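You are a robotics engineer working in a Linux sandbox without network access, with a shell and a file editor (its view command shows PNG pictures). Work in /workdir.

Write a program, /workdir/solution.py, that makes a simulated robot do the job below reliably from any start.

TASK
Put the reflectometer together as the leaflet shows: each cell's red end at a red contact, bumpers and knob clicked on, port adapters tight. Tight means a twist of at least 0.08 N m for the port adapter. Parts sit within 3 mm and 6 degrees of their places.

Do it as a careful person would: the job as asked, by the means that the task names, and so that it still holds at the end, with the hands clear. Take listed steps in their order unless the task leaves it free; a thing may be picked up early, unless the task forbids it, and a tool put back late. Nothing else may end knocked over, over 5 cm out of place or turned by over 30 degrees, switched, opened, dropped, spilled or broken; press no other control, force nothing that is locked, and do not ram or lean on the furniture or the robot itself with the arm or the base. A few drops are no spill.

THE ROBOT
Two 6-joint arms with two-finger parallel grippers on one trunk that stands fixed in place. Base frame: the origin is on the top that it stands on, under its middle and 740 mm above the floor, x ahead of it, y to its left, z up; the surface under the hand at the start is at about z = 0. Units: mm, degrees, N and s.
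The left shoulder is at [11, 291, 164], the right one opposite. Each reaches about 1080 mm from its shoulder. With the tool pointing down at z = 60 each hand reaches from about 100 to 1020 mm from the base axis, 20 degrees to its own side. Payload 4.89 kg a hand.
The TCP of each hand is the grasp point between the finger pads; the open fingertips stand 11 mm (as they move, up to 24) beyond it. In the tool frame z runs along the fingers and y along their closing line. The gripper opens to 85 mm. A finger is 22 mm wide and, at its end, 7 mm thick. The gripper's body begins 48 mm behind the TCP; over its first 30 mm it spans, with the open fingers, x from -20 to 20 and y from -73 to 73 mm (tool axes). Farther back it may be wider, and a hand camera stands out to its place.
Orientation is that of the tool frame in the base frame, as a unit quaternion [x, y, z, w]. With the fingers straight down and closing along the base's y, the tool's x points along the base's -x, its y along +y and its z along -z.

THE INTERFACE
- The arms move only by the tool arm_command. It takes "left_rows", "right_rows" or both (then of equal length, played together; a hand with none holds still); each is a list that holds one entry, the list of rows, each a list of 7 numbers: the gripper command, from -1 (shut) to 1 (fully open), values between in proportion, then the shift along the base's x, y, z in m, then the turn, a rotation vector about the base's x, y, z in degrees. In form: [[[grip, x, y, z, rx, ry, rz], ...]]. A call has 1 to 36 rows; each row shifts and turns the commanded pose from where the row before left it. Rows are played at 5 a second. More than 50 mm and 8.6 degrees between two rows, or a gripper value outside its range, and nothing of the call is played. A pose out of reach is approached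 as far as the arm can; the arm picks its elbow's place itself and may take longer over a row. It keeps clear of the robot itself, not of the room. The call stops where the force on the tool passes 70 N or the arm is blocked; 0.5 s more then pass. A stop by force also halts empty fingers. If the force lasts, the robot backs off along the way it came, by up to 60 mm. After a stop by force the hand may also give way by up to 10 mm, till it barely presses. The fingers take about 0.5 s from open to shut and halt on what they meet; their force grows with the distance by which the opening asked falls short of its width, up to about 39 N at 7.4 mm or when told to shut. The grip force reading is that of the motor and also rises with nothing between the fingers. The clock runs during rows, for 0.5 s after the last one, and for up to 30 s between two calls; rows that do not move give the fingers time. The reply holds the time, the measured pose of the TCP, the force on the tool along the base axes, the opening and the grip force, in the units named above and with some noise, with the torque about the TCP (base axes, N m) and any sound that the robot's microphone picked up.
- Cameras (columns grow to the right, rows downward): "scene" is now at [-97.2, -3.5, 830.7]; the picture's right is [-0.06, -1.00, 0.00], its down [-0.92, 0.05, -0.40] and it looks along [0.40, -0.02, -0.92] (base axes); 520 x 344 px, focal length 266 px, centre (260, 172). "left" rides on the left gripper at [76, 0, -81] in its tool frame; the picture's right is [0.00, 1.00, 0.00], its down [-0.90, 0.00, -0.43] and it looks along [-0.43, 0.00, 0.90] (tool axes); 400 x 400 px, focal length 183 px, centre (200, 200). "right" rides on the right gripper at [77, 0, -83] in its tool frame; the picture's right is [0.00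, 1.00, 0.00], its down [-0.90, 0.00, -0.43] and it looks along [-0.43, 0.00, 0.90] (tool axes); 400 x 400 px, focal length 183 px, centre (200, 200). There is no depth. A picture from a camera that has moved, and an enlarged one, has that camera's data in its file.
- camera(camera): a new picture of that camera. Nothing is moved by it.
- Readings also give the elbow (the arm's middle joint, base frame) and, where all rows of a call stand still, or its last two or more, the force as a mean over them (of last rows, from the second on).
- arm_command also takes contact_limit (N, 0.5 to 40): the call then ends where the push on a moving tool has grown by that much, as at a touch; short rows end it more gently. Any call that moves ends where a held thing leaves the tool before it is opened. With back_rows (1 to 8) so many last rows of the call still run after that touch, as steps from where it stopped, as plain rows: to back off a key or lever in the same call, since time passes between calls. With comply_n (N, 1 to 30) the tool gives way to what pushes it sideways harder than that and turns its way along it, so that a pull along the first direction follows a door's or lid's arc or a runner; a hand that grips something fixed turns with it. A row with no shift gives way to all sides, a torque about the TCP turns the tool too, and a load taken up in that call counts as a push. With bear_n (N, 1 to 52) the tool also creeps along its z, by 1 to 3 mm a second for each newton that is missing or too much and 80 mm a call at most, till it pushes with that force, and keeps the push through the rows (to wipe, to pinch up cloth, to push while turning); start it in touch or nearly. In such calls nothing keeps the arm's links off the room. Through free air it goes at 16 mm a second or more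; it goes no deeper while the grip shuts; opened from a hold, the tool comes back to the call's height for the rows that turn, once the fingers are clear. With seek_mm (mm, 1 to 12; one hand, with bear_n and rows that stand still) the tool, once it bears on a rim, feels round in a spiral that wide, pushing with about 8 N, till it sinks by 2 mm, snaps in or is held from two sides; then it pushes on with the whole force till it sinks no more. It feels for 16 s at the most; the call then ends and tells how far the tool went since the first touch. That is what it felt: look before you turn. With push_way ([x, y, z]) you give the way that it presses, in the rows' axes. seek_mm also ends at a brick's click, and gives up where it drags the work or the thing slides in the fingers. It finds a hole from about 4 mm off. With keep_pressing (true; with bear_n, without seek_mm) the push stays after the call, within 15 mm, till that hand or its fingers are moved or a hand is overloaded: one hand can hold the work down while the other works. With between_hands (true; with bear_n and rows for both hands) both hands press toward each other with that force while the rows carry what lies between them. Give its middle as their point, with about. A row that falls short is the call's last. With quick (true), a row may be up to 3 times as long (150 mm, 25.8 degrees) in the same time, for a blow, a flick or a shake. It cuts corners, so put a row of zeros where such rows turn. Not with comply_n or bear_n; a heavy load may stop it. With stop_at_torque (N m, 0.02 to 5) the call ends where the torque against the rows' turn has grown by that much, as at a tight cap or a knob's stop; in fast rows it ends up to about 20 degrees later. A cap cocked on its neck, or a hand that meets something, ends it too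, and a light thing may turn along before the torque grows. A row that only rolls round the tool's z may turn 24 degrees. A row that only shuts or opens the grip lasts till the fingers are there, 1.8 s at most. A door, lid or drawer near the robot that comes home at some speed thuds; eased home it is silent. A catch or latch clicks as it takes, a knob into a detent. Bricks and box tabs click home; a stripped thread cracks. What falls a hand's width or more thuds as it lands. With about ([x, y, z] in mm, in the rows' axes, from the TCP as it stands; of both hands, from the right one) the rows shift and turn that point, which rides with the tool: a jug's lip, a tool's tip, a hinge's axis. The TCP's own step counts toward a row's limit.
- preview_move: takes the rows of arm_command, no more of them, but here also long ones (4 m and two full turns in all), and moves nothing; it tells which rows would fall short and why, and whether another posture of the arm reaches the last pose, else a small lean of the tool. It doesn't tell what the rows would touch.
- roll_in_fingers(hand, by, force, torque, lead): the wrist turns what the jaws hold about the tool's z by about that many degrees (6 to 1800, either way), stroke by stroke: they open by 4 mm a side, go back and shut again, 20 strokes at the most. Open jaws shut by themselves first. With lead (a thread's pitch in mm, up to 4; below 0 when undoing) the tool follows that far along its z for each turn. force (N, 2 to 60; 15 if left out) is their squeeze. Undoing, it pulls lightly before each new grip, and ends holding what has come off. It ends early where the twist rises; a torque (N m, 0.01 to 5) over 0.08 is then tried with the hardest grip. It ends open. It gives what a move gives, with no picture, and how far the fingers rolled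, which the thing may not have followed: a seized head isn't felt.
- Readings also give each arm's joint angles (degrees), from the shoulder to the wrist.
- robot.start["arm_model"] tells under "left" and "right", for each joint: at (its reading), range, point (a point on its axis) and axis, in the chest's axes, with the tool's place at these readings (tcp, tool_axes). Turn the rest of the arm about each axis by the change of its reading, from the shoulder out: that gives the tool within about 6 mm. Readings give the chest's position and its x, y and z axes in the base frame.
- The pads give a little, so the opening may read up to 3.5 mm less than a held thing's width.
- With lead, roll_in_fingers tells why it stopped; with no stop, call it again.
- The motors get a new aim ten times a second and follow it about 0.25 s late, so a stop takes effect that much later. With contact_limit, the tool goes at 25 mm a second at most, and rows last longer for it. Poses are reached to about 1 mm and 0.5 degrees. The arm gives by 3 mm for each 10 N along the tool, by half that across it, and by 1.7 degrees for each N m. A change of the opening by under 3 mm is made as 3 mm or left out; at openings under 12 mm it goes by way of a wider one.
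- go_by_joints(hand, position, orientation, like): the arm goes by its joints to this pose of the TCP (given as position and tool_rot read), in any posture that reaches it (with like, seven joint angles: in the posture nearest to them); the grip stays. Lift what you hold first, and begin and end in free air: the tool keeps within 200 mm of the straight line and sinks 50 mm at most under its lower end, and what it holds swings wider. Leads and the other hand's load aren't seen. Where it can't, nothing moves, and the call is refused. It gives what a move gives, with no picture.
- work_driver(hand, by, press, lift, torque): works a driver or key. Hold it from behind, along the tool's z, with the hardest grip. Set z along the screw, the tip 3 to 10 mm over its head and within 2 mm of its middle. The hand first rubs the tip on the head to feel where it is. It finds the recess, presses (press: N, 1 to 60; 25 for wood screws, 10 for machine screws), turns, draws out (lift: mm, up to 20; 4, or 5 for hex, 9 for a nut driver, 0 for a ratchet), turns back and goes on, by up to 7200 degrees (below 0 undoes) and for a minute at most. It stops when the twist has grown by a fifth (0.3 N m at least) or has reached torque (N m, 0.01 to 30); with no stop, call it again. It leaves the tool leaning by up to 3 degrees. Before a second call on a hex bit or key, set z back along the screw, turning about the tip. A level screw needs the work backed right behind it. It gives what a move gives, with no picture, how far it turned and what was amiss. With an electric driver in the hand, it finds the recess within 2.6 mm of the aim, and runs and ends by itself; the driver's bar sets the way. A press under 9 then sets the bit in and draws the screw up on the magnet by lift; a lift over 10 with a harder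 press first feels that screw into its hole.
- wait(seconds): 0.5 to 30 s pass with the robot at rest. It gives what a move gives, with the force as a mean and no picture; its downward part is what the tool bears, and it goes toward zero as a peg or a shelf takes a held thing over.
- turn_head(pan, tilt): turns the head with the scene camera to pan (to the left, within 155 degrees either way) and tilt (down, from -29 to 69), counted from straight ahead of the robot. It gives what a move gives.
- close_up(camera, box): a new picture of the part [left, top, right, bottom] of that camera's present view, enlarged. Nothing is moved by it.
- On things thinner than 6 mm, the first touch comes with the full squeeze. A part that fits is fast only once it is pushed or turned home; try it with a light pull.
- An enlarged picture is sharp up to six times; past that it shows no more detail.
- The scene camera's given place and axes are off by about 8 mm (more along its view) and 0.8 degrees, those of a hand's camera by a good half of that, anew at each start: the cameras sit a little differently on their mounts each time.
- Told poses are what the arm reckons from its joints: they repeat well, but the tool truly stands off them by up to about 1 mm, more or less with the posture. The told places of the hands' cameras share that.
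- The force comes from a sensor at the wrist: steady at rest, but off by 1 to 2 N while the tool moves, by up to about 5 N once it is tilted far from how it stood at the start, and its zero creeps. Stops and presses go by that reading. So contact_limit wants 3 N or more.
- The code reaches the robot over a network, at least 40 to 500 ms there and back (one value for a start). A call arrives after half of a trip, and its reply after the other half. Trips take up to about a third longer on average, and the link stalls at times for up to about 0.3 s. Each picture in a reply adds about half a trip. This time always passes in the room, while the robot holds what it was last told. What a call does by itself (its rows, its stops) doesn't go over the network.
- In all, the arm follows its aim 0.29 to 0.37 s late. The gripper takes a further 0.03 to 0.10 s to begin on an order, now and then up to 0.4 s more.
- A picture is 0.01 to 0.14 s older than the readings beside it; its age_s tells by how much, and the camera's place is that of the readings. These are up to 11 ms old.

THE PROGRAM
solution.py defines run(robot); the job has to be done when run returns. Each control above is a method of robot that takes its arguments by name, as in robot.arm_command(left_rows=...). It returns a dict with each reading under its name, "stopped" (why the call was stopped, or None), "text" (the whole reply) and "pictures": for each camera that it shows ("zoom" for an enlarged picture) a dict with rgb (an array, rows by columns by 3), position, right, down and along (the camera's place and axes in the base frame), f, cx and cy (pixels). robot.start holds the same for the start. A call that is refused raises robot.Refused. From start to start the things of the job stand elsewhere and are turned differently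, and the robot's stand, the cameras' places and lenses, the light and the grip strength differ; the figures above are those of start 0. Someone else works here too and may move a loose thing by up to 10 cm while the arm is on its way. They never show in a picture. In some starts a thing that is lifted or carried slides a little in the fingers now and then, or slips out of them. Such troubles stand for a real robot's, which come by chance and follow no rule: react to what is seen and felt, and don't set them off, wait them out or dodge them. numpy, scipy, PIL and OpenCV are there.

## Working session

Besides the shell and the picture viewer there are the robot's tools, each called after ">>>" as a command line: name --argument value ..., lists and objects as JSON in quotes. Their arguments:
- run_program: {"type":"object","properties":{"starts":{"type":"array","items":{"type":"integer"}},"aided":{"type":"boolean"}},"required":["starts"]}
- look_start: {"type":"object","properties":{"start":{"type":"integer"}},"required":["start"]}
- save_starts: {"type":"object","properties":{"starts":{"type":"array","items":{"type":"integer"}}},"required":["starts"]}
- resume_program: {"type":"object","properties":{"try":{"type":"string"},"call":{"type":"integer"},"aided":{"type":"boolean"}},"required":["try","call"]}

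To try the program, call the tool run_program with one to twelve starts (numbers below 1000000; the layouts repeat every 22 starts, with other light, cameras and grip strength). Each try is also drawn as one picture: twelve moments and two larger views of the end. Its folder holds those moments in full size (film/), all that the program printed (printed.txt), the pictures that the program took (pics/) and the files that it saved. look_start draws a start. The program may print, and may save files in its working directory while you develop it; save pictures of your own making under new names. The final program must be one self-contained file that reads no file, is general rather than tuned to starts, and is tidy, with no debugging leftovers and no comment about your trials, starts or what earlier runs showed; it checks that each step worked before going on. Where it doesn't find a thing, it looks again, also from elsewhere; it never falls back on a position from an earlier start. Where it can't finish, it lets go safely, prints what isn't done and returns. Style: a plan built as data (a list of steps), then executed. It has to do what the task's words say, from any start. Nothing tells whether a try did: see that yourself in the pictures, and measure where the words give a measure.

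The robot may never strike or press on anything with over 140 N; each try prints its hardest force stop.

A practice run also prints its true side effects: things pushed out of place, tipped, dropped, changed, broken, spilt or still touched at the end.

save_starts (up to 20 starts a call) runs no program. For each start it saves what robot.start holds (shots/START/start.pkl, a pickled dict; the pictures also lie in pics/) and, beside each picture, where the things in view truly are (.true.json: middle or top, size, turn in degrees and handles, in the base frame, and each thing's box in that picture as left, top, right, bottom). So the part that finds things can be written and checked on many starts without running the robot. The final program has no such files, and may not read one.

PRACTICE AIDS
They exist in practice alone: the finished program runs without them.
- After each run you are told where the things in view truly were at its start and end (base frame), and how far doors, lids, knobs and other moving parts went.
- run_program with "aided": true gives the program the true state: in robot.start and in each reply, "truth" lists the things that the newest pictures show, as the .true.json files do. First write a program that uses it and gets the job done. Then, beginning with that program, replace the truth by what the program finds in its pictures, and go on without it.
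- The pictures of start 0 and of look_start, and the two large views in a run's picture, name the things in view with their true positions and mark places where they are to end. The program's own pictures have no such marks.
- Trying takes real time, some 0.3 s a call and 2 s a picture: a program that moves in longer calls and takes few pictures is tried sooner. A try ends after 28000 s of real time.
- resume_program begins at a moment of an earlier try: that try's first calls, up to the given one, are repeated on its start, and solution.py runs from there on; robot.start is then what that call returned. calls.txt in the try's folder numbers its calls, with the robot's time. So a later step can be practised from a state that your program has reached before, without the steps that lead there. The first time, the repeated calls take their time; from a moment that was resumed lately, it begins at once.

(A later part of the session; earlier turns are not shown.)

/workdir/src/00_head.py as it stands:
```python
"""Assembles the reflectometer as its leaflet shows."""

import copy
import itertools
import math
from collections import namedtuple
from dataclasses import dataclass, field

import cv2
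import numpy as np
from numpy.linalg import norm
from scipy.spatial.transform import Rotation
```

```bash
cd /workdir; cat src/60_job.py; cat build.py dev/harness.py
```

```text
# --------------------------------------------------------------------------- the job

# A way to take a thing: by which arm and grip, the tool's pose in the thing's frame, its lean and its cost.
Pick = namedtuple("Pick", "arm grip grasp lean direct cost")


def grasp_pose(kind, grip, turn, lean, direct):
    """The tool's pose in a part's frame. A leaning tool leans away from its camera, the pads upright."""
    sine = math.sin(math.radians(lean))
    offset = 6 * min(1.0, abs(sine) / 0.4) * np.sign(sine)
    floor = grip.z if direct or kind.radius > 80 else 1.8
    tips = at(grip.x, grip.y, floor + (11 - abs(offset)) * abs(sine), grip.yaw + turn)
    return tips @ frame(spin([0, lean, 0])) @ DOWN @ at(offset, 0, -tip_reach(grip.width))


def alike(kind):
    """The turns that leave a kind of part looking the same."""
    return [at(yaw=yaw) for yaw in range(0, 360, kind.period or 15)]


class Job:
    def __init__(self, robot):
        self.rig = Rig(robot)
        self.leaflet, self.work, self.loose = None, None, []
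        self.fitted = [Thing(BACK, np.eye(4))]
        self.failed_picks = []

    # ---- what is where

    @property
    def things(self):
        return [thing for thing in (self.leaflet, self.work, *self.loose) if thing]

    def bodies(self, but=None):
        return [thing.body for thing in self.things if thing is not but]

    def obstacles(self, but=None):
        return np.vstack([np.empty((0, 3))] + [thing.cloud for thing in self.things if thing is not but])

    @property
    def ceiling(self):
        """A height that clears everything on the bench but the leaflet."""
        return max(thing.cloud[:, 2].max() for thing in (self.work, *self.loose)) + 14

    def base_of(self, step):
        return next(part for part in self.fitted if part.kind is step.base)

    def seat_of(self, step):
        return self.work.pose @ self.base_of(step).pose @ step.seat

    def missing(self, kind):
        return kind.count - sum(thing.kind is kind for thing in self.fitted + self.loose)

    def list_loose(self, chart, kinds):
        for kind in kinds:
            if self.missing(kind) > 0:
                self.loose += find_loose(chart, kind, self.things)[:self.missing(kind)]

    def survey(self):
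        """Finds everything anew with the head's camera, the arms out of its way."""
        for arm in self.rig.arms:
            self.park(arm)
        self.rig.call("turn_head", pan=0, tilt=64)
        view = self.rig.overview()
        chart, kind = Chart(view, WORK_AREA), self.work.kind if self.work else BACK
        leaflet, shell = find_leaflet(chart), find_shell(chart, kind)
        note("survey", leaflet, shell)  #DEV
        if leaflet is None or shell is None:
            raise Setback("the leaflet and the back shell were not both found")
        self.leaflet, self.work = Thing(LEAFLET, leaflet), Thing(kind, at(*shell[:2, 3], 0, yaw_of(shell)))
        if not all(arm.calibrated for arm in self.rig.arms):
            for arm in reversed(self.rig.arms):
                self.calibrate(arm)
            self.rig.mount = inv(view.told) @ self.work.pose @ inv(shell) @ view.pose
            view.set_mount(self.rig.mount)
            chart = Chart(view, WORK_AREA)
            self.leaflet.pose = next(pose for pose in (find_leaflet(chart), leaflet) if pose is not None)
        self.loose = []
        self.list_loose(chart, LOOSE)
        note("missing", [(k.name, self.missing(k)) for k in LOOSE if self.missing(k)])  #DEV

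    def calibrate(self, arm):
        """Finds how a hand's camera sits on its mount, by looking at the back shell from three sides."""
        self.park(self.rig.other(arm))
        work, views, poses = self.work, [], []
        arm.mount = np.eye(4)
        heading = arm.posture(shifted(DOWN, work.pose[:3, 3]))[0]
        for roll, height in ((-105, 130), (0, 180), (105, 130)):
            tool = at(*work.pose[:2, 3], height, heading + roll * arm.side) @ at(x=30) @ DOWN
            tool = max((shifted(tool, [x, 0, 0]) for x in (0, 25, 50, 75)), key=lambda t: min(self.room(arm, t), 35))
            self.travel(arm, tool)
            views.append(arm.look(work.cloud, 20))
            pose, _ = sweep(views[-1], work.kind.solids, poses[-1] if poses else work.pose, (), 40, 3, 18)
            pose, merit = confirm(views[-1], work.kind, pose, (), True)
            note("calibration view", pose, merit)  #DEV
            if merit < 0.4:
                raise Setback(f"the {arm.name} camera did not find the back shell")
            poses.append(pose)
        system = np.vstack([np.c_[-view.pose[:3, :3], np.eye(3)[:, :2]] for view in views])
        *shift, x, y = np.linalg.lstsq(system, np.concatenate([pose[:3, 3] for pose in poses]), rcond=None)[0]
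        for view in views:
            view.set_mount(at(*shift))
        pose = at(x, y, 0, yaw_of(poses[1]))
        for reach in (3.0, 1.5):
            pose, support, _, mount = fit(views, work.kind.solids, pose, reach=reach, mount_freedom=(5, 5, 5, 1, 1, 1))
        note("calibrated", arm.name, pose, support, mount[:3, 3], spin_of(mount))  #DEV
        if support < 0.6:
            raise Setback(f"the {arm.name} camera's views of the back shell disagree")
        work.pose, work.seen_close, arm.mount, arm.calibrated = pose, True, mount, True

    # ---- keeping clear

    def room(self, arm, tool):
        """How far the hand and its load are from the robot itself; far below 0 if the pose is out of reach."""
        limbs, other = arm.limbs(tool), self.rig.other(arm)
        if limbs is None:
            return -1000.0
        balls = np.vstack([HEAD_POST, other.limbs(other.rest)])
        apart = (norm(limbs[:, None, :3] - balls[:, :3], axis=2) - limbs[:, 3:] - balls[:, 3]).min()
        balls = np.vstack([balls, limbs[:-4]])
        load = gap(arm.held.bounds, tool @ arm.hold, balls[:, :3], balls[:, 3]) + 15 if arm.held else np.inf
        return min(apart, load, gap(hand_boxes(60), tool, balls[:, :3], balls[:, 3]))

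    def strain(self, arm, tool, opening, points):
        """The cost of working at a pose: 0 with room all round, infinite where the hand does not fit."""
        room = self.room(arm, tool)
        clear = gap(hand_boxes(opening), tool, points) if room > 5 else -1
        return np.inf if clear < 0 else max(0, 32 - room) / 2 + max(0, 10 - clear) ** 2 / 8

    def route(self, arm, start, goal):
        """The poses to pass on the lowest way between two poses that keeps clear of things."""
        points = self.obstacles()
        points = points[points[:, 2] > 30]

        def clearance(tool):
            load = gap(arm.held.bounds, tool @ arm.hold, points) if arm.held else np.inf
            return min(self.room(arm, tool) - 10, load, gap(hand_boxes(60), tool, points), 12)

        enough, options = min(clearance(start), clearance(goal)) - 2, []
        for lift, outward in itertools.product((0, 50, 120, 260), (0, 70)):
            ends = [arm.posture(pose) + [0, 0, lift, 0, 0, 0] for pose in (start, goal)]
            for posture in ends:
                posture[1] += np.clip(400 - posture[1], -outward, outward)
                posture[2] = min(posture[2], 340)
            vias = [arm.pose_at(posture) for posture in ends]
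            way = arm.swing(*vias)
            options.append((min(clearance(way(share)) for share in np.linspace(0, 1, 24)), vias))
            if options[-1][0] >= enough:
                return [goal] if lift == outward == 0 else [*vias, goal]
        return [*max(options, key=lambda option: option[0])[1], goal]

    def travel(self, arm, goal, *first):
        """Takes the hand to a pose in free air, after the poses that lead it clear of where it is."""
        arm.go(*first, *self.route(arm, [arm.aim, *first][-1], goal))

    def park(self, arm):
        if norm((arm.aim - arm.rest)[:3, 3]) > 20:
            height = arm.aim[2, 3] if self.leaflet else 330
            self.travel(arm, arm.rest, shifted(arm.aim, UP * max(0, height - arm.aim[2, 3])))

    # ---- choosing how to take a part and how to bring it

    def near(self, pose, kind, but=None):
        """The points of things that a hand working at a part in this pose could meet."""
        points = self.obstacles(but)
        return points[norm(points[:, :2] - pose[:2, 3], axis=1) < kind.radius + 50 + 1.6 * points[:, 2]]

    def hover(self, tool, thing_pose, kind):
        """The tool pose raised so that the part in it is above everything else."""
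        return shifted(tool, UP * max(0, self.ceiling - carry(thing_pose, kind.cloud)[:, 2].min()))

    def deliveries(self, arm, kind, hold, width, places, roll=0.0):
        """The poses among places that an arm can bring a part to, with their costs, the best first."""
        points, options = self.near(places[0], kind), []
        for place in places:
            tool = place @ inv(hold)
            cost = self.strain(arm, tool, width + 4, points) + abs(arm.posture(tool)[3] - roll) / 120
            if cost < np.inf:
                cost += self.strain(arm, self.hover(tool, place, kind), width, points[:0])
            if cost < np.inf:
                options.append((cost, place))
        return sorted(options, key=lambda option: option[0])

    def picks(self, thing, step):
        """The ways to take a thing, the best first. Those that are not direct only serve to move it."""
        kind, points, picks = thing.kind, self.near(thing.pose, thing.kind, thing), []
        seats = [self.seat_of(step) @ turn for turn in alike(kind)]
        leans = [(0, True), (0, False)] + [(lean, direct) for lean in (15, 25, 35, 45) for direct in (True, False)]
        for lean, direct in leans:
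            toll = lean / 3 + 10 * bool(lean) + 14 * (not direct)
            if direct and lean and (not kind.period or lean > 35) or any(pick.cost < toll for pick in picks):
                continue
            for arm, grip in itertools.product(self.rig.arms, kind.grips):
                onward = None
                for turn in range(0, 360, 180 if kind.period else 15):
                    grasp = grasp_pose(kind, grip, turn, lean, direct)
                    tool = thing.pose @ grasp
                    cost = self.strain(arm, tool, grip.width + 8, points)
                    if cost == np.inf:
                        continue
                    cost += self.strain(arm, self.backed_off(tool), grip.width + 8, points)
                    if direct and (kind.period or onward is None):
                        onward = self.deliveries(arm, kind, inv(grasp), grip.width, seats)
                    cost += (onward[0][0] if onward else np.inf) if direct else 0
                    cost += toll + grip.cost + abs(arm.posture(tool) - arm.posture(arm.aim)) @ [0.02, 0, 0, 0.005, 0, 0]
                    cost += 25 * sum(arm is by and norm((tool - tried)[:3, 3]) < 25
                                     and norm(spin_of(tool @ inv(tried))) < 9 + 20 * (not lean)
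                                     for by, tried in self.failed_picks)
                    if cost < np.inf:
                        picks.append(Pick(arm, grip, grasp, lean, direct, cost))
        return sorted(picks, key=lambda pick: pick.cost)

    def backed_off(self, tool):
        """The tool drawn back along its fingers until they are above everything."""
        return tool @ at(z=min(0, (self.ceiling + 26 - tool[2, 3]) / tool[2, 2]))

    def lookout(self, pick, thing):
        """A pose near the pick from which the camera sees the thing as nearly from above as it can."""
        above, points = self.backed_off(thing.pose @ pick.grasp), self.obstacles()
        points = points[points[:, 2] > 40]
        lifted = shifted(above, UP * max(0, thing.kind.radius - 60))
        across = (thing.pose - lifted @ pick.arm.camera)[:3, 3] * [1, 1, 0]
        across += lifted[:3, 0] * [1, 1, 0] * max(0, thing.kind.radius - 40) * 0.8
        for share in (0.9, 0.6, 0.3):
            tool = shifted(lifted, share * across)
            if self.room(pick.arm, tool) > 32 and gap(hand_boxes(70), tool, points) > 10:
                return tool
        return above

    def clearing(self, arm):
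        """Free places on the bench to which an arm can move what it holds, the best first."""
        kind, points, held = arm.held, self.obstacles()[::3], arm.aim @ arm.hold
        points = points[points[:, 2] < 150]
        spots = []
        for x, y in itertools.product(range(130, 470, 20), range(-400, 401, 20)):
            reach = norm([x, y] - arm.shoulder[:2])
            if 290 < reach < 650:
                free = norm(points[:, :2] - [x, y], axis=1).min() - kind.size[1] / 2
                spots.append((max(0, 60 - free) + norm(held[:2, 3] - [x, y]) / 25, x, y))
        options = []
        for cost, x, y in sorted(spots)[:14]:
            close = points[norm(points[:, :2] - [x, y], axis=1) < 260]
            for turn in range(-180, 180, 20):
                place = at(x, y, 0, yaw_of(held) + turn)
                free = min(gap(kind.bounds, place, close), 35)
                if free > 8:
                    strain = self.strain(arm, place @ inv(arm.hold), arm.reading("opening") + 10, close)
                    options.append((cost / 2 + strain + abs(turn) / 30 + (35 - free) / 2, place))
        return [place for cost, place in sorted(options, key=lambda option: option[0]) if cost < np.inf]

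    # ---- taking a part

    def choose(self, kind):
        if not any(thing.kind is kind for thing in self.loose):
            self.survey()
        found = [thing for thing in self.loose if thing.kind is kind]
        if not found:
            raise Setback(f"no {kind.name} was found")
        return min(found, key=lambda thing: norm((thing.pose - self.work.pose)[:2, 3]) - 500 * thing.seen_close)

    def sight(self, arm, thing):
        """Measures a loose thing with the hand's camera; where it is gone, looks round for it."""
        kind, others = thing.kind, self.bodies(thing)
        view = arm.look(thing.cloud, 16)
        pose, _ = sweep(view, kind.solids, thing.pose, others, 14, kind.period and 5, 12 * (kind.radius > 80))
        pose, merit = confirm(view, kind, pose, others, kind.radius > 80 or kind is CELL)
        note("sighted", kind.name, pose, merit, "off", (pose - thing.pose)[:3, 3]); show(view, kind.solids, pose, others)  #DEV
        if merit < 0.35:
            self.loose.remove(thing)
            around = carry(thing.pose, [(x, y, 0) for x, y in corners_of(130, 130)])
            self.list_loose(Chart(arm.look(around), thing.pose[:2, 3] + [[-220], [220]]), [kind])
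            raise Setback(f"the {kind.name} is not where it was seen")
        for other in self.loose:
            if not other.seen_close and other is not thing and norm((other.pose - pose)[:2, 3]) < 140:
                other.pose = shifted(other.pose, (pose - thing.pose)[:3, 3] * [1, 1, 0] * (not thing.seen_close))
        thing.pose, thing.seen_close = pose, True

    def take(self, thing, step):
        """Picks a thing up and gives the pick that was used."""
        for _ in range(10):
            picks = self.picks(thing, step)
            if not picks:
                break
            pick = picks[0]
            arm, tool, lookout = pick.arm, thing.pose @ pick.grasp, self.lookout(pick, thing)
            note("pick", thing.kind.name, thing.pose, arm.name, pick.grip, pick.lean, pick.direct, pick.cost, arm.posture(tool), "room", self.room(arm, tool))  #DEV
            self.park(self.rig.other(arm))
            arm.grip = (pick.grip.width + 9) / 42.5 - 1
            if arm.can_go(*self.route(arm, arm.aim, lookout), self.backed_off(tool), tool):
                self.travel(arm, lookout)
                self.sight(arm, thing)
                self.close_on(thing, pick)
                return pick
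            self.failed_picks.append((arm, tool))
        raise Setback(f"no hand can get at the {thing.kind.name}")

    def close_on(self, thing, pick):
        arm, tool = pick.arm, thing.pose @ pick.grasp
        above = self.backed_off(tool)
        self.failed_picks.append((arm, tool))
        arm.go(above)
        if not arm.creep(tool, 5, 5):
            arm.go(self.backed_off(arm.aim))
            raise Setback(f"the fingers met something on the way down to the {thing.kind.name}")
        opening = arm.jaws(0)
        if not -4.5 < opening - pick.grip.width < 2:
            arm.jaws(max(opening, pick.grip.width) + 9)
            arm.go(above)
            raise Setback(f"the fingers shut to {opening} mm on the {thing.kind.name}")
        self.failed_picks.pop()
        self.loose.remove(thing)
        slid = (inv(arm.pose) @ tool)[:3, 3] * [1, 0, 1]
        arm.held, arm.hold = thing.kind, at(*slid) @ inv(pick.grasp)

    def bring(self, arm, place):
        """Carries what an arm holds to above a place."""
        kind, tool = arm.held, place @ inv(arm.hold)
        clear = self.backed_off(shifted(arm.aim, UP * 4))
        self.travel(arm, self.hover(tool, place, kind), self.hover(clear, clear @ arm.hold, kind))

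    def check_hold(self, arm, view):
        """Measures how the part sits in the fingers."""
        kind, others, expected = arm.held, self.bodies(), arm.pose @ arm.hold
        result = fit([view], kind.solids, expected, others, kind.freedom((3, 3, 3), (1, 1, 1)))
        note("in hand", kind.name, result.support, result.edges, "tool axes", inv(arm.pose)[:3, :3] @ (result.pose - expected)[:3, 3], inv(arm.pose)[:3, :3] @ spin_of(result.pose @ inv(expected))); show(view, kind.solids, result.pose, others)  #DEV
        if kind.period:
            arm.hold = inv(arm.pose) @ result.pose

    def let_go(self, arm, spare=5.0):
        """Opens the fingers and lifts the hand; gives the thing where it should now be."""
        thing = Thing(arm.held, arm.pose @ arm.hold, True)
        arm.jaws(arm.reading("opening") + 2 + spare)
        arm.held = None
        arm.go(self.backed_off(arm.aim), pace=25)
        return thing

    def set_down(self, arm):
        """Moves what an arm holds to a free place, from where it can be taken better."""
        places = self.clearing(arm)
        if not places:
            raise Setback(f"there is no free place for the {arm.held.name}")
        note("set down at", places[0])  #DEV
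        self.bring(arm, places[0])
        tool = places[0] @ inv(arm.hold)
        arm.creep(shifted(tool, UP * 4), 5, 5) and arm.creep(shifted(tool, -UP * 1), 1, 3)
        self.loose.append(self.let_go(arm, 8))

    # ---- fitting a part

    def find_work(self, arm):
        """Measures where the assembly stands."""
        work, load = self.work, [(arm.held.solids, arm.pose @ arm.hold)] if arm.held else []
        view, others = arm.look(work.cloud, 5), self.bodies(work) + load
        pose, _ = sweep(view, work.kind.solids, work.pose, others, 8, 2)
        result = fit([view], work.kind.solids, pose, others, (5, 5, 2, 0.1, 0.1, 3))
        note("work", result.pose, result.support, result.edges); show(view, work.kind.solids, result.pose, others)  #DEV
        if result.support < 0.4:
            raise Setback("the assembly is not where it was")
        work.pose = at(*result.pose[:3, 3], yaw_of(result.pose))
        return view

    def fit_in(self, arm, step):
        """Brings the held part to its seat and makes it fast there."""
        kind, width = arm.held, arm.reading("opening") + 2
        seats = [self.seat_of(step) @ turn for turn in alike(kind)]
        options = self.deliveries(arm, kind, arm.hold, width, seats, arm.posture(arm.aim)[3])
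        if not options:
            raise Setback(f"the hand cannot bring the {kind.name} to its place")
        turn = inv(self.seat_of(step)) @ options[0][1]
        note("delivery cost", options[0][0])  #DEV
        for _ in range(3):
            self.bring(arm, self.seat_of(step) @ turn)
            self.check_hold(arm, arm.look(carry(arm.pose @ arm.hold, kind.cloud), 6))
            self.find_work(arm)
            goal = self.seat_of(step) @ turn @ inv(arm.hold)
            if self.lower(arm, step, goal):
                return
        raise Setback(f"the {kind.name} does not go into its place")

    def lower(self, arm, step, goal):
        entry = shifted(goal, UP * (step.depth + 2.5))
        arm.go(shifted(goal, UP * (arm.aim[2, 3] - goal[2, 3])))
        if not arm.creep(entry, 5, 5):
            return False
        for _ in range(3):
            miss = (entry - arm.pose)[:3, 3] * [1, 1, 0]
            note("trim", miss, spin_of(entry @ inv(arm.pose)))  #DEV
            if norm(miss) < 0.25:
                break
            arm.play([shifted(arm.aim, miss + UP * 1.5), shifted(arm.aim, miss)])
        arm.creep(shifted(arm.aim, -UP * (step.depth + 5.5)), 1.2, 4)
        proud = (arm.pose - goal)[2, 3]
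        note("proud", proud, (arm.pose - goal)[:2, 3])  #DEV
        if step.finish == "click":
            arm.bear(30, 10)
            note("proud", (arm.pose - goal)[:3, 3])  #DEV
            return True
        if step.finish == "screw":
            arm.command("roll_in_fingers", hand=arm.name, by=1800, force=20, torque=0.14, lead=1)
            note("proud", (arm.pose - goal)[:3, 3])  #DEV
            return True
        return proud < 2

    def inspect(self, arm, step, thing):
        """Checks that a part that was let go sits in its place, and adds it to the assembly."""
        self.find_work(arm)
        kind, view = thing.kind, arm.look(thing.cloud, 8)
        result = fit([view], kind.solids, thing.pose, self.bodies(), kind.freedom((3, 3, 3), (1, 1, 3)))
        off = inv(self.seat_of(step)) @ result.pose
        note("inspect", kind.name, off, result.support, result.edges); show(view, kind.solids, result.pose, self.bodies())  #DEV
        seat = self.base_of(step).pose @ step.seat
        if kind.radius > 80:
            seat = seat @ at(*off[:2, 3], 0, yaw_of(off))
        self.fitted.append(Thing(kind, seat))
        self.work.kind = Kind("assembly", [solid.moved(part.pose) for part in self.fitted for solid in part.kind.solids],
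                              "orange", 360)

    def perform(self, step):
        for _ in range(4):
            pick = self.take(self.choose(step.kind), step)
            if pick.direct:
                self.fit_in(pick.arm, step)
                self.inspect(pick.arm, step, self.let_go(pick.arm))
                return
            self.set_down(pick.arm)


def run(robot):
    robot = Spy(robot)  #DEV
    job = Job(robot)
    if not restore(job):  #DEV
        job.survey()
    for step in PLAN[len(job.fitted) - 1:]:
        checkpoint(job, step)  #DEV
        job.perform(step)
"""build.py final | dev [resume_state.pkl] [stop] [patchfile]"""
import sys,glob,re
mode=sys.argv[1]
parts=[open(f).read().rstrip('\n')+'\n' for f in sorted(glob.glob('src/*.py'))]
s=parts[0]+'\n'+'\n\n'.join(parts[1:])
if mode=='final':
    s=''.join(l for l in s.splitlines(True) if '#DEV' not in l)
else:
    a=dict(x.split('=') for x in sys.argv[2:])
    s+='\nRESUME=%r\nSTOP=%r\n'%(a.get('resume') and '/workdir/'+a['resume'],int(a.get('stop',0)))+open('dev/harness.py').read()
    if 'patch' in a: s+=open(a['patch']).read()
open('solution.py','w').write(s)
compile(s,'solution.py','exec')
import pickle, time, os
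_T0 = time.time()
_N = [0]
_PICS = [0]
def _fmt(a):
    if isinstance(a, np.ndarray) and a.shape == (4, 4):
        return "<%.2f %.2f %.2f y%.2f t%.2f>" % (*a[:3, 3], yaw_of(a), tilt_of(a))
    if isinstance(a, np.ndarray):
        return "[" + " ".join("%.2f" % v for v in a.ravel()) + "]"
    if isinstance(a, (float, np.floating)):
        return "%.2f" % a
    if isinstance(a, Grip):
        return "grip(%g,%g,y%g,w%g)" % (a.x, a.y, a.yaw, a.width)
    return str(a)
def note(*a):
    with open("log.txt", "a") as f:
        print(*[_fmt(x) for x in a], file=f)
class Spy:
    def __init__(s, r):
        s.r, s.start, s.Refused = r, r.start, r.Refused
    def __getattr__(s, name):
        def call(**k):
            _N[0] += 1
            try:
                r = getattr(s.r, name)(**k)
            except s.Refused as e:
                note("    #%d" % _N[0], name, "REFUSED", e)
                raise
            h = k.get("hand") or ("left" if "left_rows" in k else "right" if "right_rows" in k else None)
            o = {a: b for a, b in k.items() if not a.endswith("_rows") and a not in ("hand", "push_way")}
            if name == "preview_move":
                note("    #%d" % _N[0], "preview", r["text"][:200])
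            elif h:
                known = ("left", "right", "time", "chest", "head", "text", "pictures", "stopped", "truth")
                extra = {a: b for a, b in r.items() if not a.startswith(known)}
                note("    #%d" % _N[0], "t%.0f/%.0f" % (r["time"], time.time() - _T0), h[0], len(k.get(h + "_rows", [[]])[0]), o or "", r[h + "_position"], "F", r[h + "_wrist_force"], "Tz", r[h + "_wrist_torque"][2],
                     "o", r[h + "_opening"], r[h + "_finger_force"], r["stopped"] or "", extra or "")
            if "truth" in r and r.get("pictures"):
                s.truth = r["truth"]
            return r
        return call
def record(arm, picture, view):
    _PICS[0] += 1
    if view is not None:
        view.number = _N[0]
    os.makedirs("rec", exist_ok=True)
    d = dict(picture, rgb=cv2.imencode(".png", np.clip(picture["rgb"], 0, 255).astype(np.uint8))[1])
    if arm:
        d.update(mount=arm.mount, gain=arm.gain, tool=arm.pose, opening=arm.reading("opening"), held=arm.held and arm.held.name, hold=arm.hold, hand=arm.name)
    if _JOB:
        d["state"] = _state(_JOB[0])
    pickle.dump(d, open("rec/%04d.pkl" % _N[0], "wb"))
def show(view, solids, pose, others=()):
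    im = (255 * (np.clip(view.rgb, 0, 255) / 255) ** .8).astype(np.uint8)
    o = Outline(view, solids, pose, others)
    if len(o.points):
        px = view.project(carry(pose, o.points)); t, f = o.match(pose, .6)
        ok = f & (norm(t - px, axis=1) < 1.6 * np.maximum(.7, .25 * o.scale))
        for p, a in zip(px, ok):
            cv2.circle(im, tuple(np.round(p * 8).astype(int)), 6, (0, 255, 0) if a else (255, 0, 255), -1, cv2.LINE_AA, 3)
    os.makedirs("fit", exist_ok=True)
    name = "fit/%04d" % getattr(view, "number", _N[0])
    while os.path.exists(name + ".jpg"):
        name += "b"
    cv2.imwrite(name + ".jpg", im[..., ::-1])
    note("      shown", name)
_JOB = []
def _state(job):
    return dict(leaflet=job.leaflet and job.leaflet.pose, work=job.work and job.work.pose, loose=[(t.kind.name, t.pose, t.seen_close) for t in job.loose],
                fitted=[(t.kind.name, t.pose) for t in job.fitted], mount=job.rig.mount,
                arms=[(a.mount, a.gain, a.calibrated, a.aim, a.grip, a.held and a.held.name, a.hold) for a in job.rig.arms])
def checkpoint(job, step):
    note("=== step", len(job.fitted), step.kind.name, "call", _N[0])
    pickle.dump(_state(job), open("state_%02d.pkl" % len(job.fitted), "wb"))
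    if STOP and len(job.fitted) > STOP:
        raise KeyboardInterrupt("stop")
def load_state(job, s):
    kinds = {k.name: k for k in LOOSE + [BACK]}
    job.leaflet = Thing(LEAFLET, s["leaflet"])
    job.fitted = [Thing(kinds[n], p) for n, p in s["fitted"]]
    job.work = Thing(Kind("assembly", [so.moved(p.pose) for p in job.fitted for so in p.kind.solids], "orange", 360), s["work"], True)
    job.loose = [Thing(kinds[n], p, c) for n, p, c in s["loose"]]
    job.rig.mount = s["mount"]
    for a, v in zip(job.rig.arms, s["arms"]):
        a.mount, a.gain, a.calibrated, a.aim, a.grip = v[:5]
        a.held, a.hold = v[5] and kinds[v[5]], v[6]
def restore(job):
    _JOB.append(job)
    if not RESUME or job.rig.state["time"] < 5:
        return False
    load_state(job, pickle.load(open(RESUME, "rb")))
    return True
```

```bash
cd /workdir; sed -i 's/^import itertools/import functools\nimport itertools/; s/from dataclasses import dataclass, field/from dataclasses import dataclass/' src/00_head.py; python3 build.py dev && wc -l solution.py
```

```text
1466 solution.py
```

>>> run_program --starts '[24,5,1,26]'

```text
start 24: the program crashed; ended at 232 s after 123 calls; force stops 0; side effects: none; picture: runs/008_start24/film.png
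truly, at the start (base frame, mm): back shell middle [263.0, 20.0, 22.0], turned -80.0 degrees; banded cell middle [284.0, -128.0, 9.0], turned -93.0 degrees; banded cell middle [175.0, -140.0, 9.0], turned 136.0 degrees; banded cell middle [299.0, -331.0, 9.0], turned 151.0 degrees; laser module middle [474.0, -372.0, 9.0], turned 102.0 degrees; detector module middle [328.0, -439.0, 9.0], turned 158.0 degrees; keypad board middle [503.0, 325.0, 29.0], turned -145.0 degrees; display module middle [370.0, -183.0, 6.0], turned 93.0 degrees; green key cap middle [394.0, -301.0, 10.0], turned 94.0 degrees; yellow key cap middle [453.0, -145.0, 10.0], turned 46.0 degrees; red key cap middle [463.0, -305.0, 10.0], turned -137.0 degrees; front shell middle [221.0, 282.0, 14.0], turned 1.0 degrees; jog knob middle [449.0, -255.0, 7.0], turned 106.0 degrees; port adapter middle [454.0, -193.0, 10.0], turned -93.0 degrees; port adapter middle [357.0, -352.0, 10.0], turned -116.0 degrees; corner bumper middle [395.0, 140.0, 8.0], turned -92.0 degrees
truly, at the end (base frame, mm): back shell middle [263.0, 21.0, 22.0], turned -80.0 degrees; banded cell middle [250.0, 86.0, 12.0], turned -80.0 degrees; banded cell middle [257.0, 54.0, 12.0], turned 100.0 degrees; banded cell middle [262.0, 23.0, 12.0], turned -80.0 degrees; laser module middle [269.0, -12.0, 12.0], turned 101.0 degrees; detector module middle [276.0, -49.0, 12.0], turned -80.0 degrees; keypad board middle [499.0, 331.0, 29.0], turned -148.0 degrees; front shell middle [221.0, 282.0, 14.0], turned 1.0 degrees; corner bumper middle [395.0, 140.0, 8.0], turned -92.0 degrees; corner bumper middle [396.0, 51.0, 8.0], turned -102.0 degrees; corner bumper middle [473.0, 6.0, 8.0], turned -91.0 degrees; corner bumper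 middle [406.0, -54.0, 8.0], turned -17.0 degrees; board rest middle [456.0, 304.0, 8.0], turned -120.0 degrees; leaflet middle [604.0, -10.0, 133.0], turned -90.0 degrees
Traceback (most recent call last):
  File "solution.py", line 1371, in run
    job.perform(step)
    ~~~~~~~~~~~^^^^^^
  File "solution.py", line 1356, in perform
    pick = self.take(self.choose(step.kind), step)
  File "solution.py", line 1228, in take
    self.close_on(thing, pick)
    ~~~~~~~~~~~~~^^^^^^^^^^^^^
  File "solution.py", line 1245, in close_on
    raise Setback(f"the fingers shut to {opening} mm on the {thing.kind.name}")
<run_path>.Setback: the fingers shut to 0.0 mm on the keypad board

start 5: the program crashed; ended at 57 s after 19 calls; force stops 0; side effects: none; picture: runs/008_start5/film.png
truly, at the start (base frame, mm): back shell middle [310.0, 22.0, 22.0], turned -91.0 degrees; banded cell middle [246.0, -160.0, 15.0], turned -94.0 degrees; banded cell middle [361.0, -144.0, 9.0], turned -175.0 degrees; banded cell middle [240.0, -236.0, 15.0], turned -94.0 degrees; laser module middle [379.0, -345.0, 9.0], turned 63.0 degrees; detector module middle [292.0, -367.0, 9.0], turned -162.0 degrees; keypad board middle [490.0, 354.0, 25.0], turned -157.0 degrees; display module middle [159.0, 5.0, 6.0], turned 16.0 degrees; green key cap middle [477.0, -110.0, 10.0], turned -101.0 degrees; blue key cap middle [407.0, 95.0, 10.0], turned -80.0 degrees; front shell middle [248.0, 340.0, 14.0], turned -127.0 degrees; port adapter middle [440.0, -225.0, 10.0], turned -83.0 degrees; port adapter middle [458.0, -275.0, 10.0], turned -61.0 degrees; corner bumper middle [414.0, 177.0, 8.0], turned 92.0 degrees; corner bumper middle [451.0, 71.0, 8.0], turned -101.0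 degrees; corner bumper middle [472.0, 28.0, 8.0], turned -6.0 degrees
truly, at the end (base frame, mm): back shell middle [310.0, 22.0, 22.0], turned -91.0 degrees; banded cell middle [246.0, -160.0, 15.0], turned -94.0 degrees; banded cell middle [361.0, -144.0, 9.0], turned -175.0 degrees; banded cell middle [240.0, -236.0, 15.0], turned -94.0 degrees; laser module middle [379.0, -345.0, 9.0], turned 63.0 degrees; detector module middle [292.0, -367.0, 9.0], turned -162.0 degrees; keypad board middle [490.0, 354.0, 25.0], turned -157.0 degrees; display module middle [159.0, 5.0, 6.0], turned 16.0 degrees; blue key cap middle [407.0, 95.0, 10.0], turned -80.0 degrees; red key cap middle [214.0, -102.0, 10.0], turned 83.0 degrees; front shell middle [248.0, 340.0, 14.0], turned -127.0 degrees; jog knob middle [254.0, -430.0, 7.0], turned 68.0 degrees; corner bumper middle [414.0, 177.0, 8.0], turned 92.0 degrees; corner bumper middle [451.0, 71.0, 8.0], turned -101.0 degrees; corner bumper middle [472.0, 28.0, 8.0], turned -6.0 degrees; corner bumper middle [469.0, -181.0, 8.0], turned -17.0 degrees
Traceback (most recent call last):
  File "solution.py", line 1368, in run
    job.survey()
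    ~~~~~~~~~~^^
  File "solution.py", line 1009, in survey
    self.calibrate(arm)
    ~~~~~~~~~~~~~~^^^^^
  File "solution.py", line 1020, in calibrate
    self.park(self.rig.other(arm))
    ~~~~~~~~~^^^^^^^^^^^^^^^^^^^^^
  File "solution.py", line 1095, in park
    self.travel(arm, arm.rest, shifted(arm.aim, UP * max(0, height - arm.aim[2, 3])))
    ~~~~~~~~~~~^^^^^^^^^^^^^^^^^^^^^^^^^^^^^^^^^^^^^^^^^^^^^^^^^^^^^^^^^^^^^^^^^^^^^^
  File "solution.py", line 1090, in travel
    arm.go(*first, *self.route(arm, [arm.aim, *first][-1], goal))
    ~~~~~~^^^^^^^^^^^^^^^^^^^^^^^^^^^^^^^^^^^^^^^^^^^^^^^^^^^^^^^
  File "solution.py", line 841, in go
    raise Setback(f"the {self.name} arm did not get where it was sent")
<run_path>.Setback: the left arm did not get where it was sent

start 1: the program crashed; ended at 116 s after 46 calls; force stops 0; side effects: none; picture: runs/008_start1/film.png
truly, at the start (base frame, mm): back shell middle [169.0, 114.0, 22.0], turned -3.0 degrees; banded cell middle [263.0, -12.0, 9.0], turned 108.0 degrees; banded cell middle [279.0, -128.0, 15.0], turned -87.0 degrees; banded cell middle [188.0, -188.0, 9.0], turned 78.0 degrees; laser module middle [116.0, -17.0, 9.0], turned 28.0 degrees; detector module middle [148.0, -268.0, 9.0], turned -7.0 degrees; keypad board middle [446.0, 401.0, 29.0], turned -84.0 degrees; display module middle [395.0, -25.0, 6.0], turned 124.0 degrees; green key cap middle [442.0, -185.0, 10.0], turned -171.0 degrees; yellow key cap middle [411.0, -274.0, 10.0], turned -47.0 degrees; blue key cap middle [474.0, -79.0, 10.0], turned 164.0 degrees; red key cap middle [578.0, -232.0, 10.0], turned 119.0 degrees; front shell middle [224.0, 436.0, 14.0], turned -67.0 degrees; jog knob middle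 [518.0, -344.0, 7.0], turned 68.0 degrees; port adapter middle [476.0, -3.0, 10.0], turned -172.0 degrees; port adapter middle [349.0, -223.0, 10.0], turned -117.0 degrees
truly, at the end (base frame, mm): back shell middle [169.0, 114.0, 22.0], turned -3.0 degrees; banded cell middle [103.0, 117.0, 12.0], turned -3.0 degrees; banded cell middle [279.0, -128.0, 15.0], turned -87.0 degrees; banded cell middle [188.0, -188.0, 9.0], turned 78.0 degrees; laser module middle [116.0, -17.0, 9.0], turned 28.0 degrees; detector module middle [148.0, -268.0, 9.0], turned -7.0 degrees; keypad board middle [446.0, 401.0, 29.0], turned -84.0 degrees; front shell middle [224.0, 436.0, 14.0], turned -67.0 degrees; corner bumper middle [437.0, 286.0, 8.0], turned 6.0 degrees; corner bumper middle [375.0, 103.0, 8.0], turned 136.0 degrees; corner bumper middle [462.0, 174.0, 8.0], turned -99.0 degrees; corner bumper middle [327.0, 154.0, 8.0], turned -78.0 degrees; cell rest middle [279.0, -128.0, 8.0], turned -87.0 degrees; board rest middle [436.0, 391.0, 8.0], turned -88.0 degrees
Traceback (most recent call last):
  File "solution.py", line 1371, in run
    job.perform(step)
    ~~~~~~~~~~~^^^^^^
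  File "solution.py", line 1356, in perform
    pick = self.take(self.choose(step.kind), step)
  File "solution.py", line 1231, in take
    raise Setback(f"no hand can get at the {thing.kind.name}")
<run_path>.Setback: no hand can get at the cell

start 26: the program crashed; ended at 72 s after 28 calls; force stops 0; side effects: none; picture: runs/008_start26/film.png
truly, at the start (base frame, mm): back shell middle [214.0, 96.0, 22.0], turned 178.0 degrees; banded cell middle [200.0, -37.0, 15.0], turned -56.0 degrees; banded cell middle [222.0, -69.0, 15.0], turned -56.0 degrees; banded cell middle [141.0, -179.0, 9.0], turned 29.0 degrees; laser module middle [159.0, -263.0, 9.0], turned -79.0 degrees; detector module middle [373.0, -211.0, 9.0], turned -59.0 degrees; keypad board middle [502.0, 394.0, 29.0], turned 90.0 degrees; display module middle [344.0, -50.0, 6.0], turned -93.0 degrees; green key cap middle [551.0, -268.0, 10.0], turned 32.0 degrees; yellow key cap middle [317.0, -284.0, 10.0], turned 178.0 degrees; blue key cap middle [380.0, 161.0, 10.0], turned -65.0 degrees; red key cap middle [537.0, -201.0, 10.0], turned 146.0 degrees; front shell middle [265.0, 360.0, 14.0], turned 4.0 degrees; jog knob middle [366.0, -129.0, 7.0], turned 114.0 degrees; port adapter middle [280.0, -177.0, 10.0], turned -120.0 degrees; port adapter middle [480.0, -283.0, 10.0], turned -144.0 degrees
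truly, at the end (base frame, mm): back shell middle [214.0, 96.0, 22.0], turned 178.0 degrees; banded cell middle [200.0, -37.0, 15.0], turned -56.0 degrees; banded cell middle [222.0, -69.0, 15.0], turned -56.0 degrees; banded cell middle [141.0, -179.0, 9.0], turned 29.0 degrees; laser module middle [159.0, -263.0, 9.0], turned -79.0 degrees; detector module middle [373.0, -211.0, 9.0], turned -59.0 degrees; keypad board middle [502.0, 394.0, 29.0], turned 90.0 degrees; display module middle [344.0, -50.0, 6.0], turned -93.0 degrees; blue key cap middle [380.0, 161.0, 10.0], turned -65.0 degrees; front shell middle [265.0, 360.0, 14.0], turned 4.0 degrees; jog knob middle [366.0, -129.0, 7.0], turned 114.0 degrees; port adapter middle [280.0, -177.0, 10.0], turned -120.0 degrees; corner bumper middle [385.0, 220.0, 8.0], turned 127.0 degrees; corner bumper middle [449.0, 182.0, 8.0], turned 42.0 degrees; cell rest middle [221.0, -68.0, 8.0], turned -56.0 degrees; leaflet middle [603.0, 68.0, 133.0], turned -91.0 degrees
Traceback (most recent call last):
  File "solution.py", line 1371, in run
    job.perform(step)
    ~~~~~~~~~~~^^^^^^
  File "solution.py", line 1356, in perform
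    pick = self.take(self.choose(step.kind), step)
  File "solution.py", line 1231, in take
    raise Setback(f"no hand can get at the {thing.kind.name}")
<run_path>.Setback: no hand can get at the cell
```

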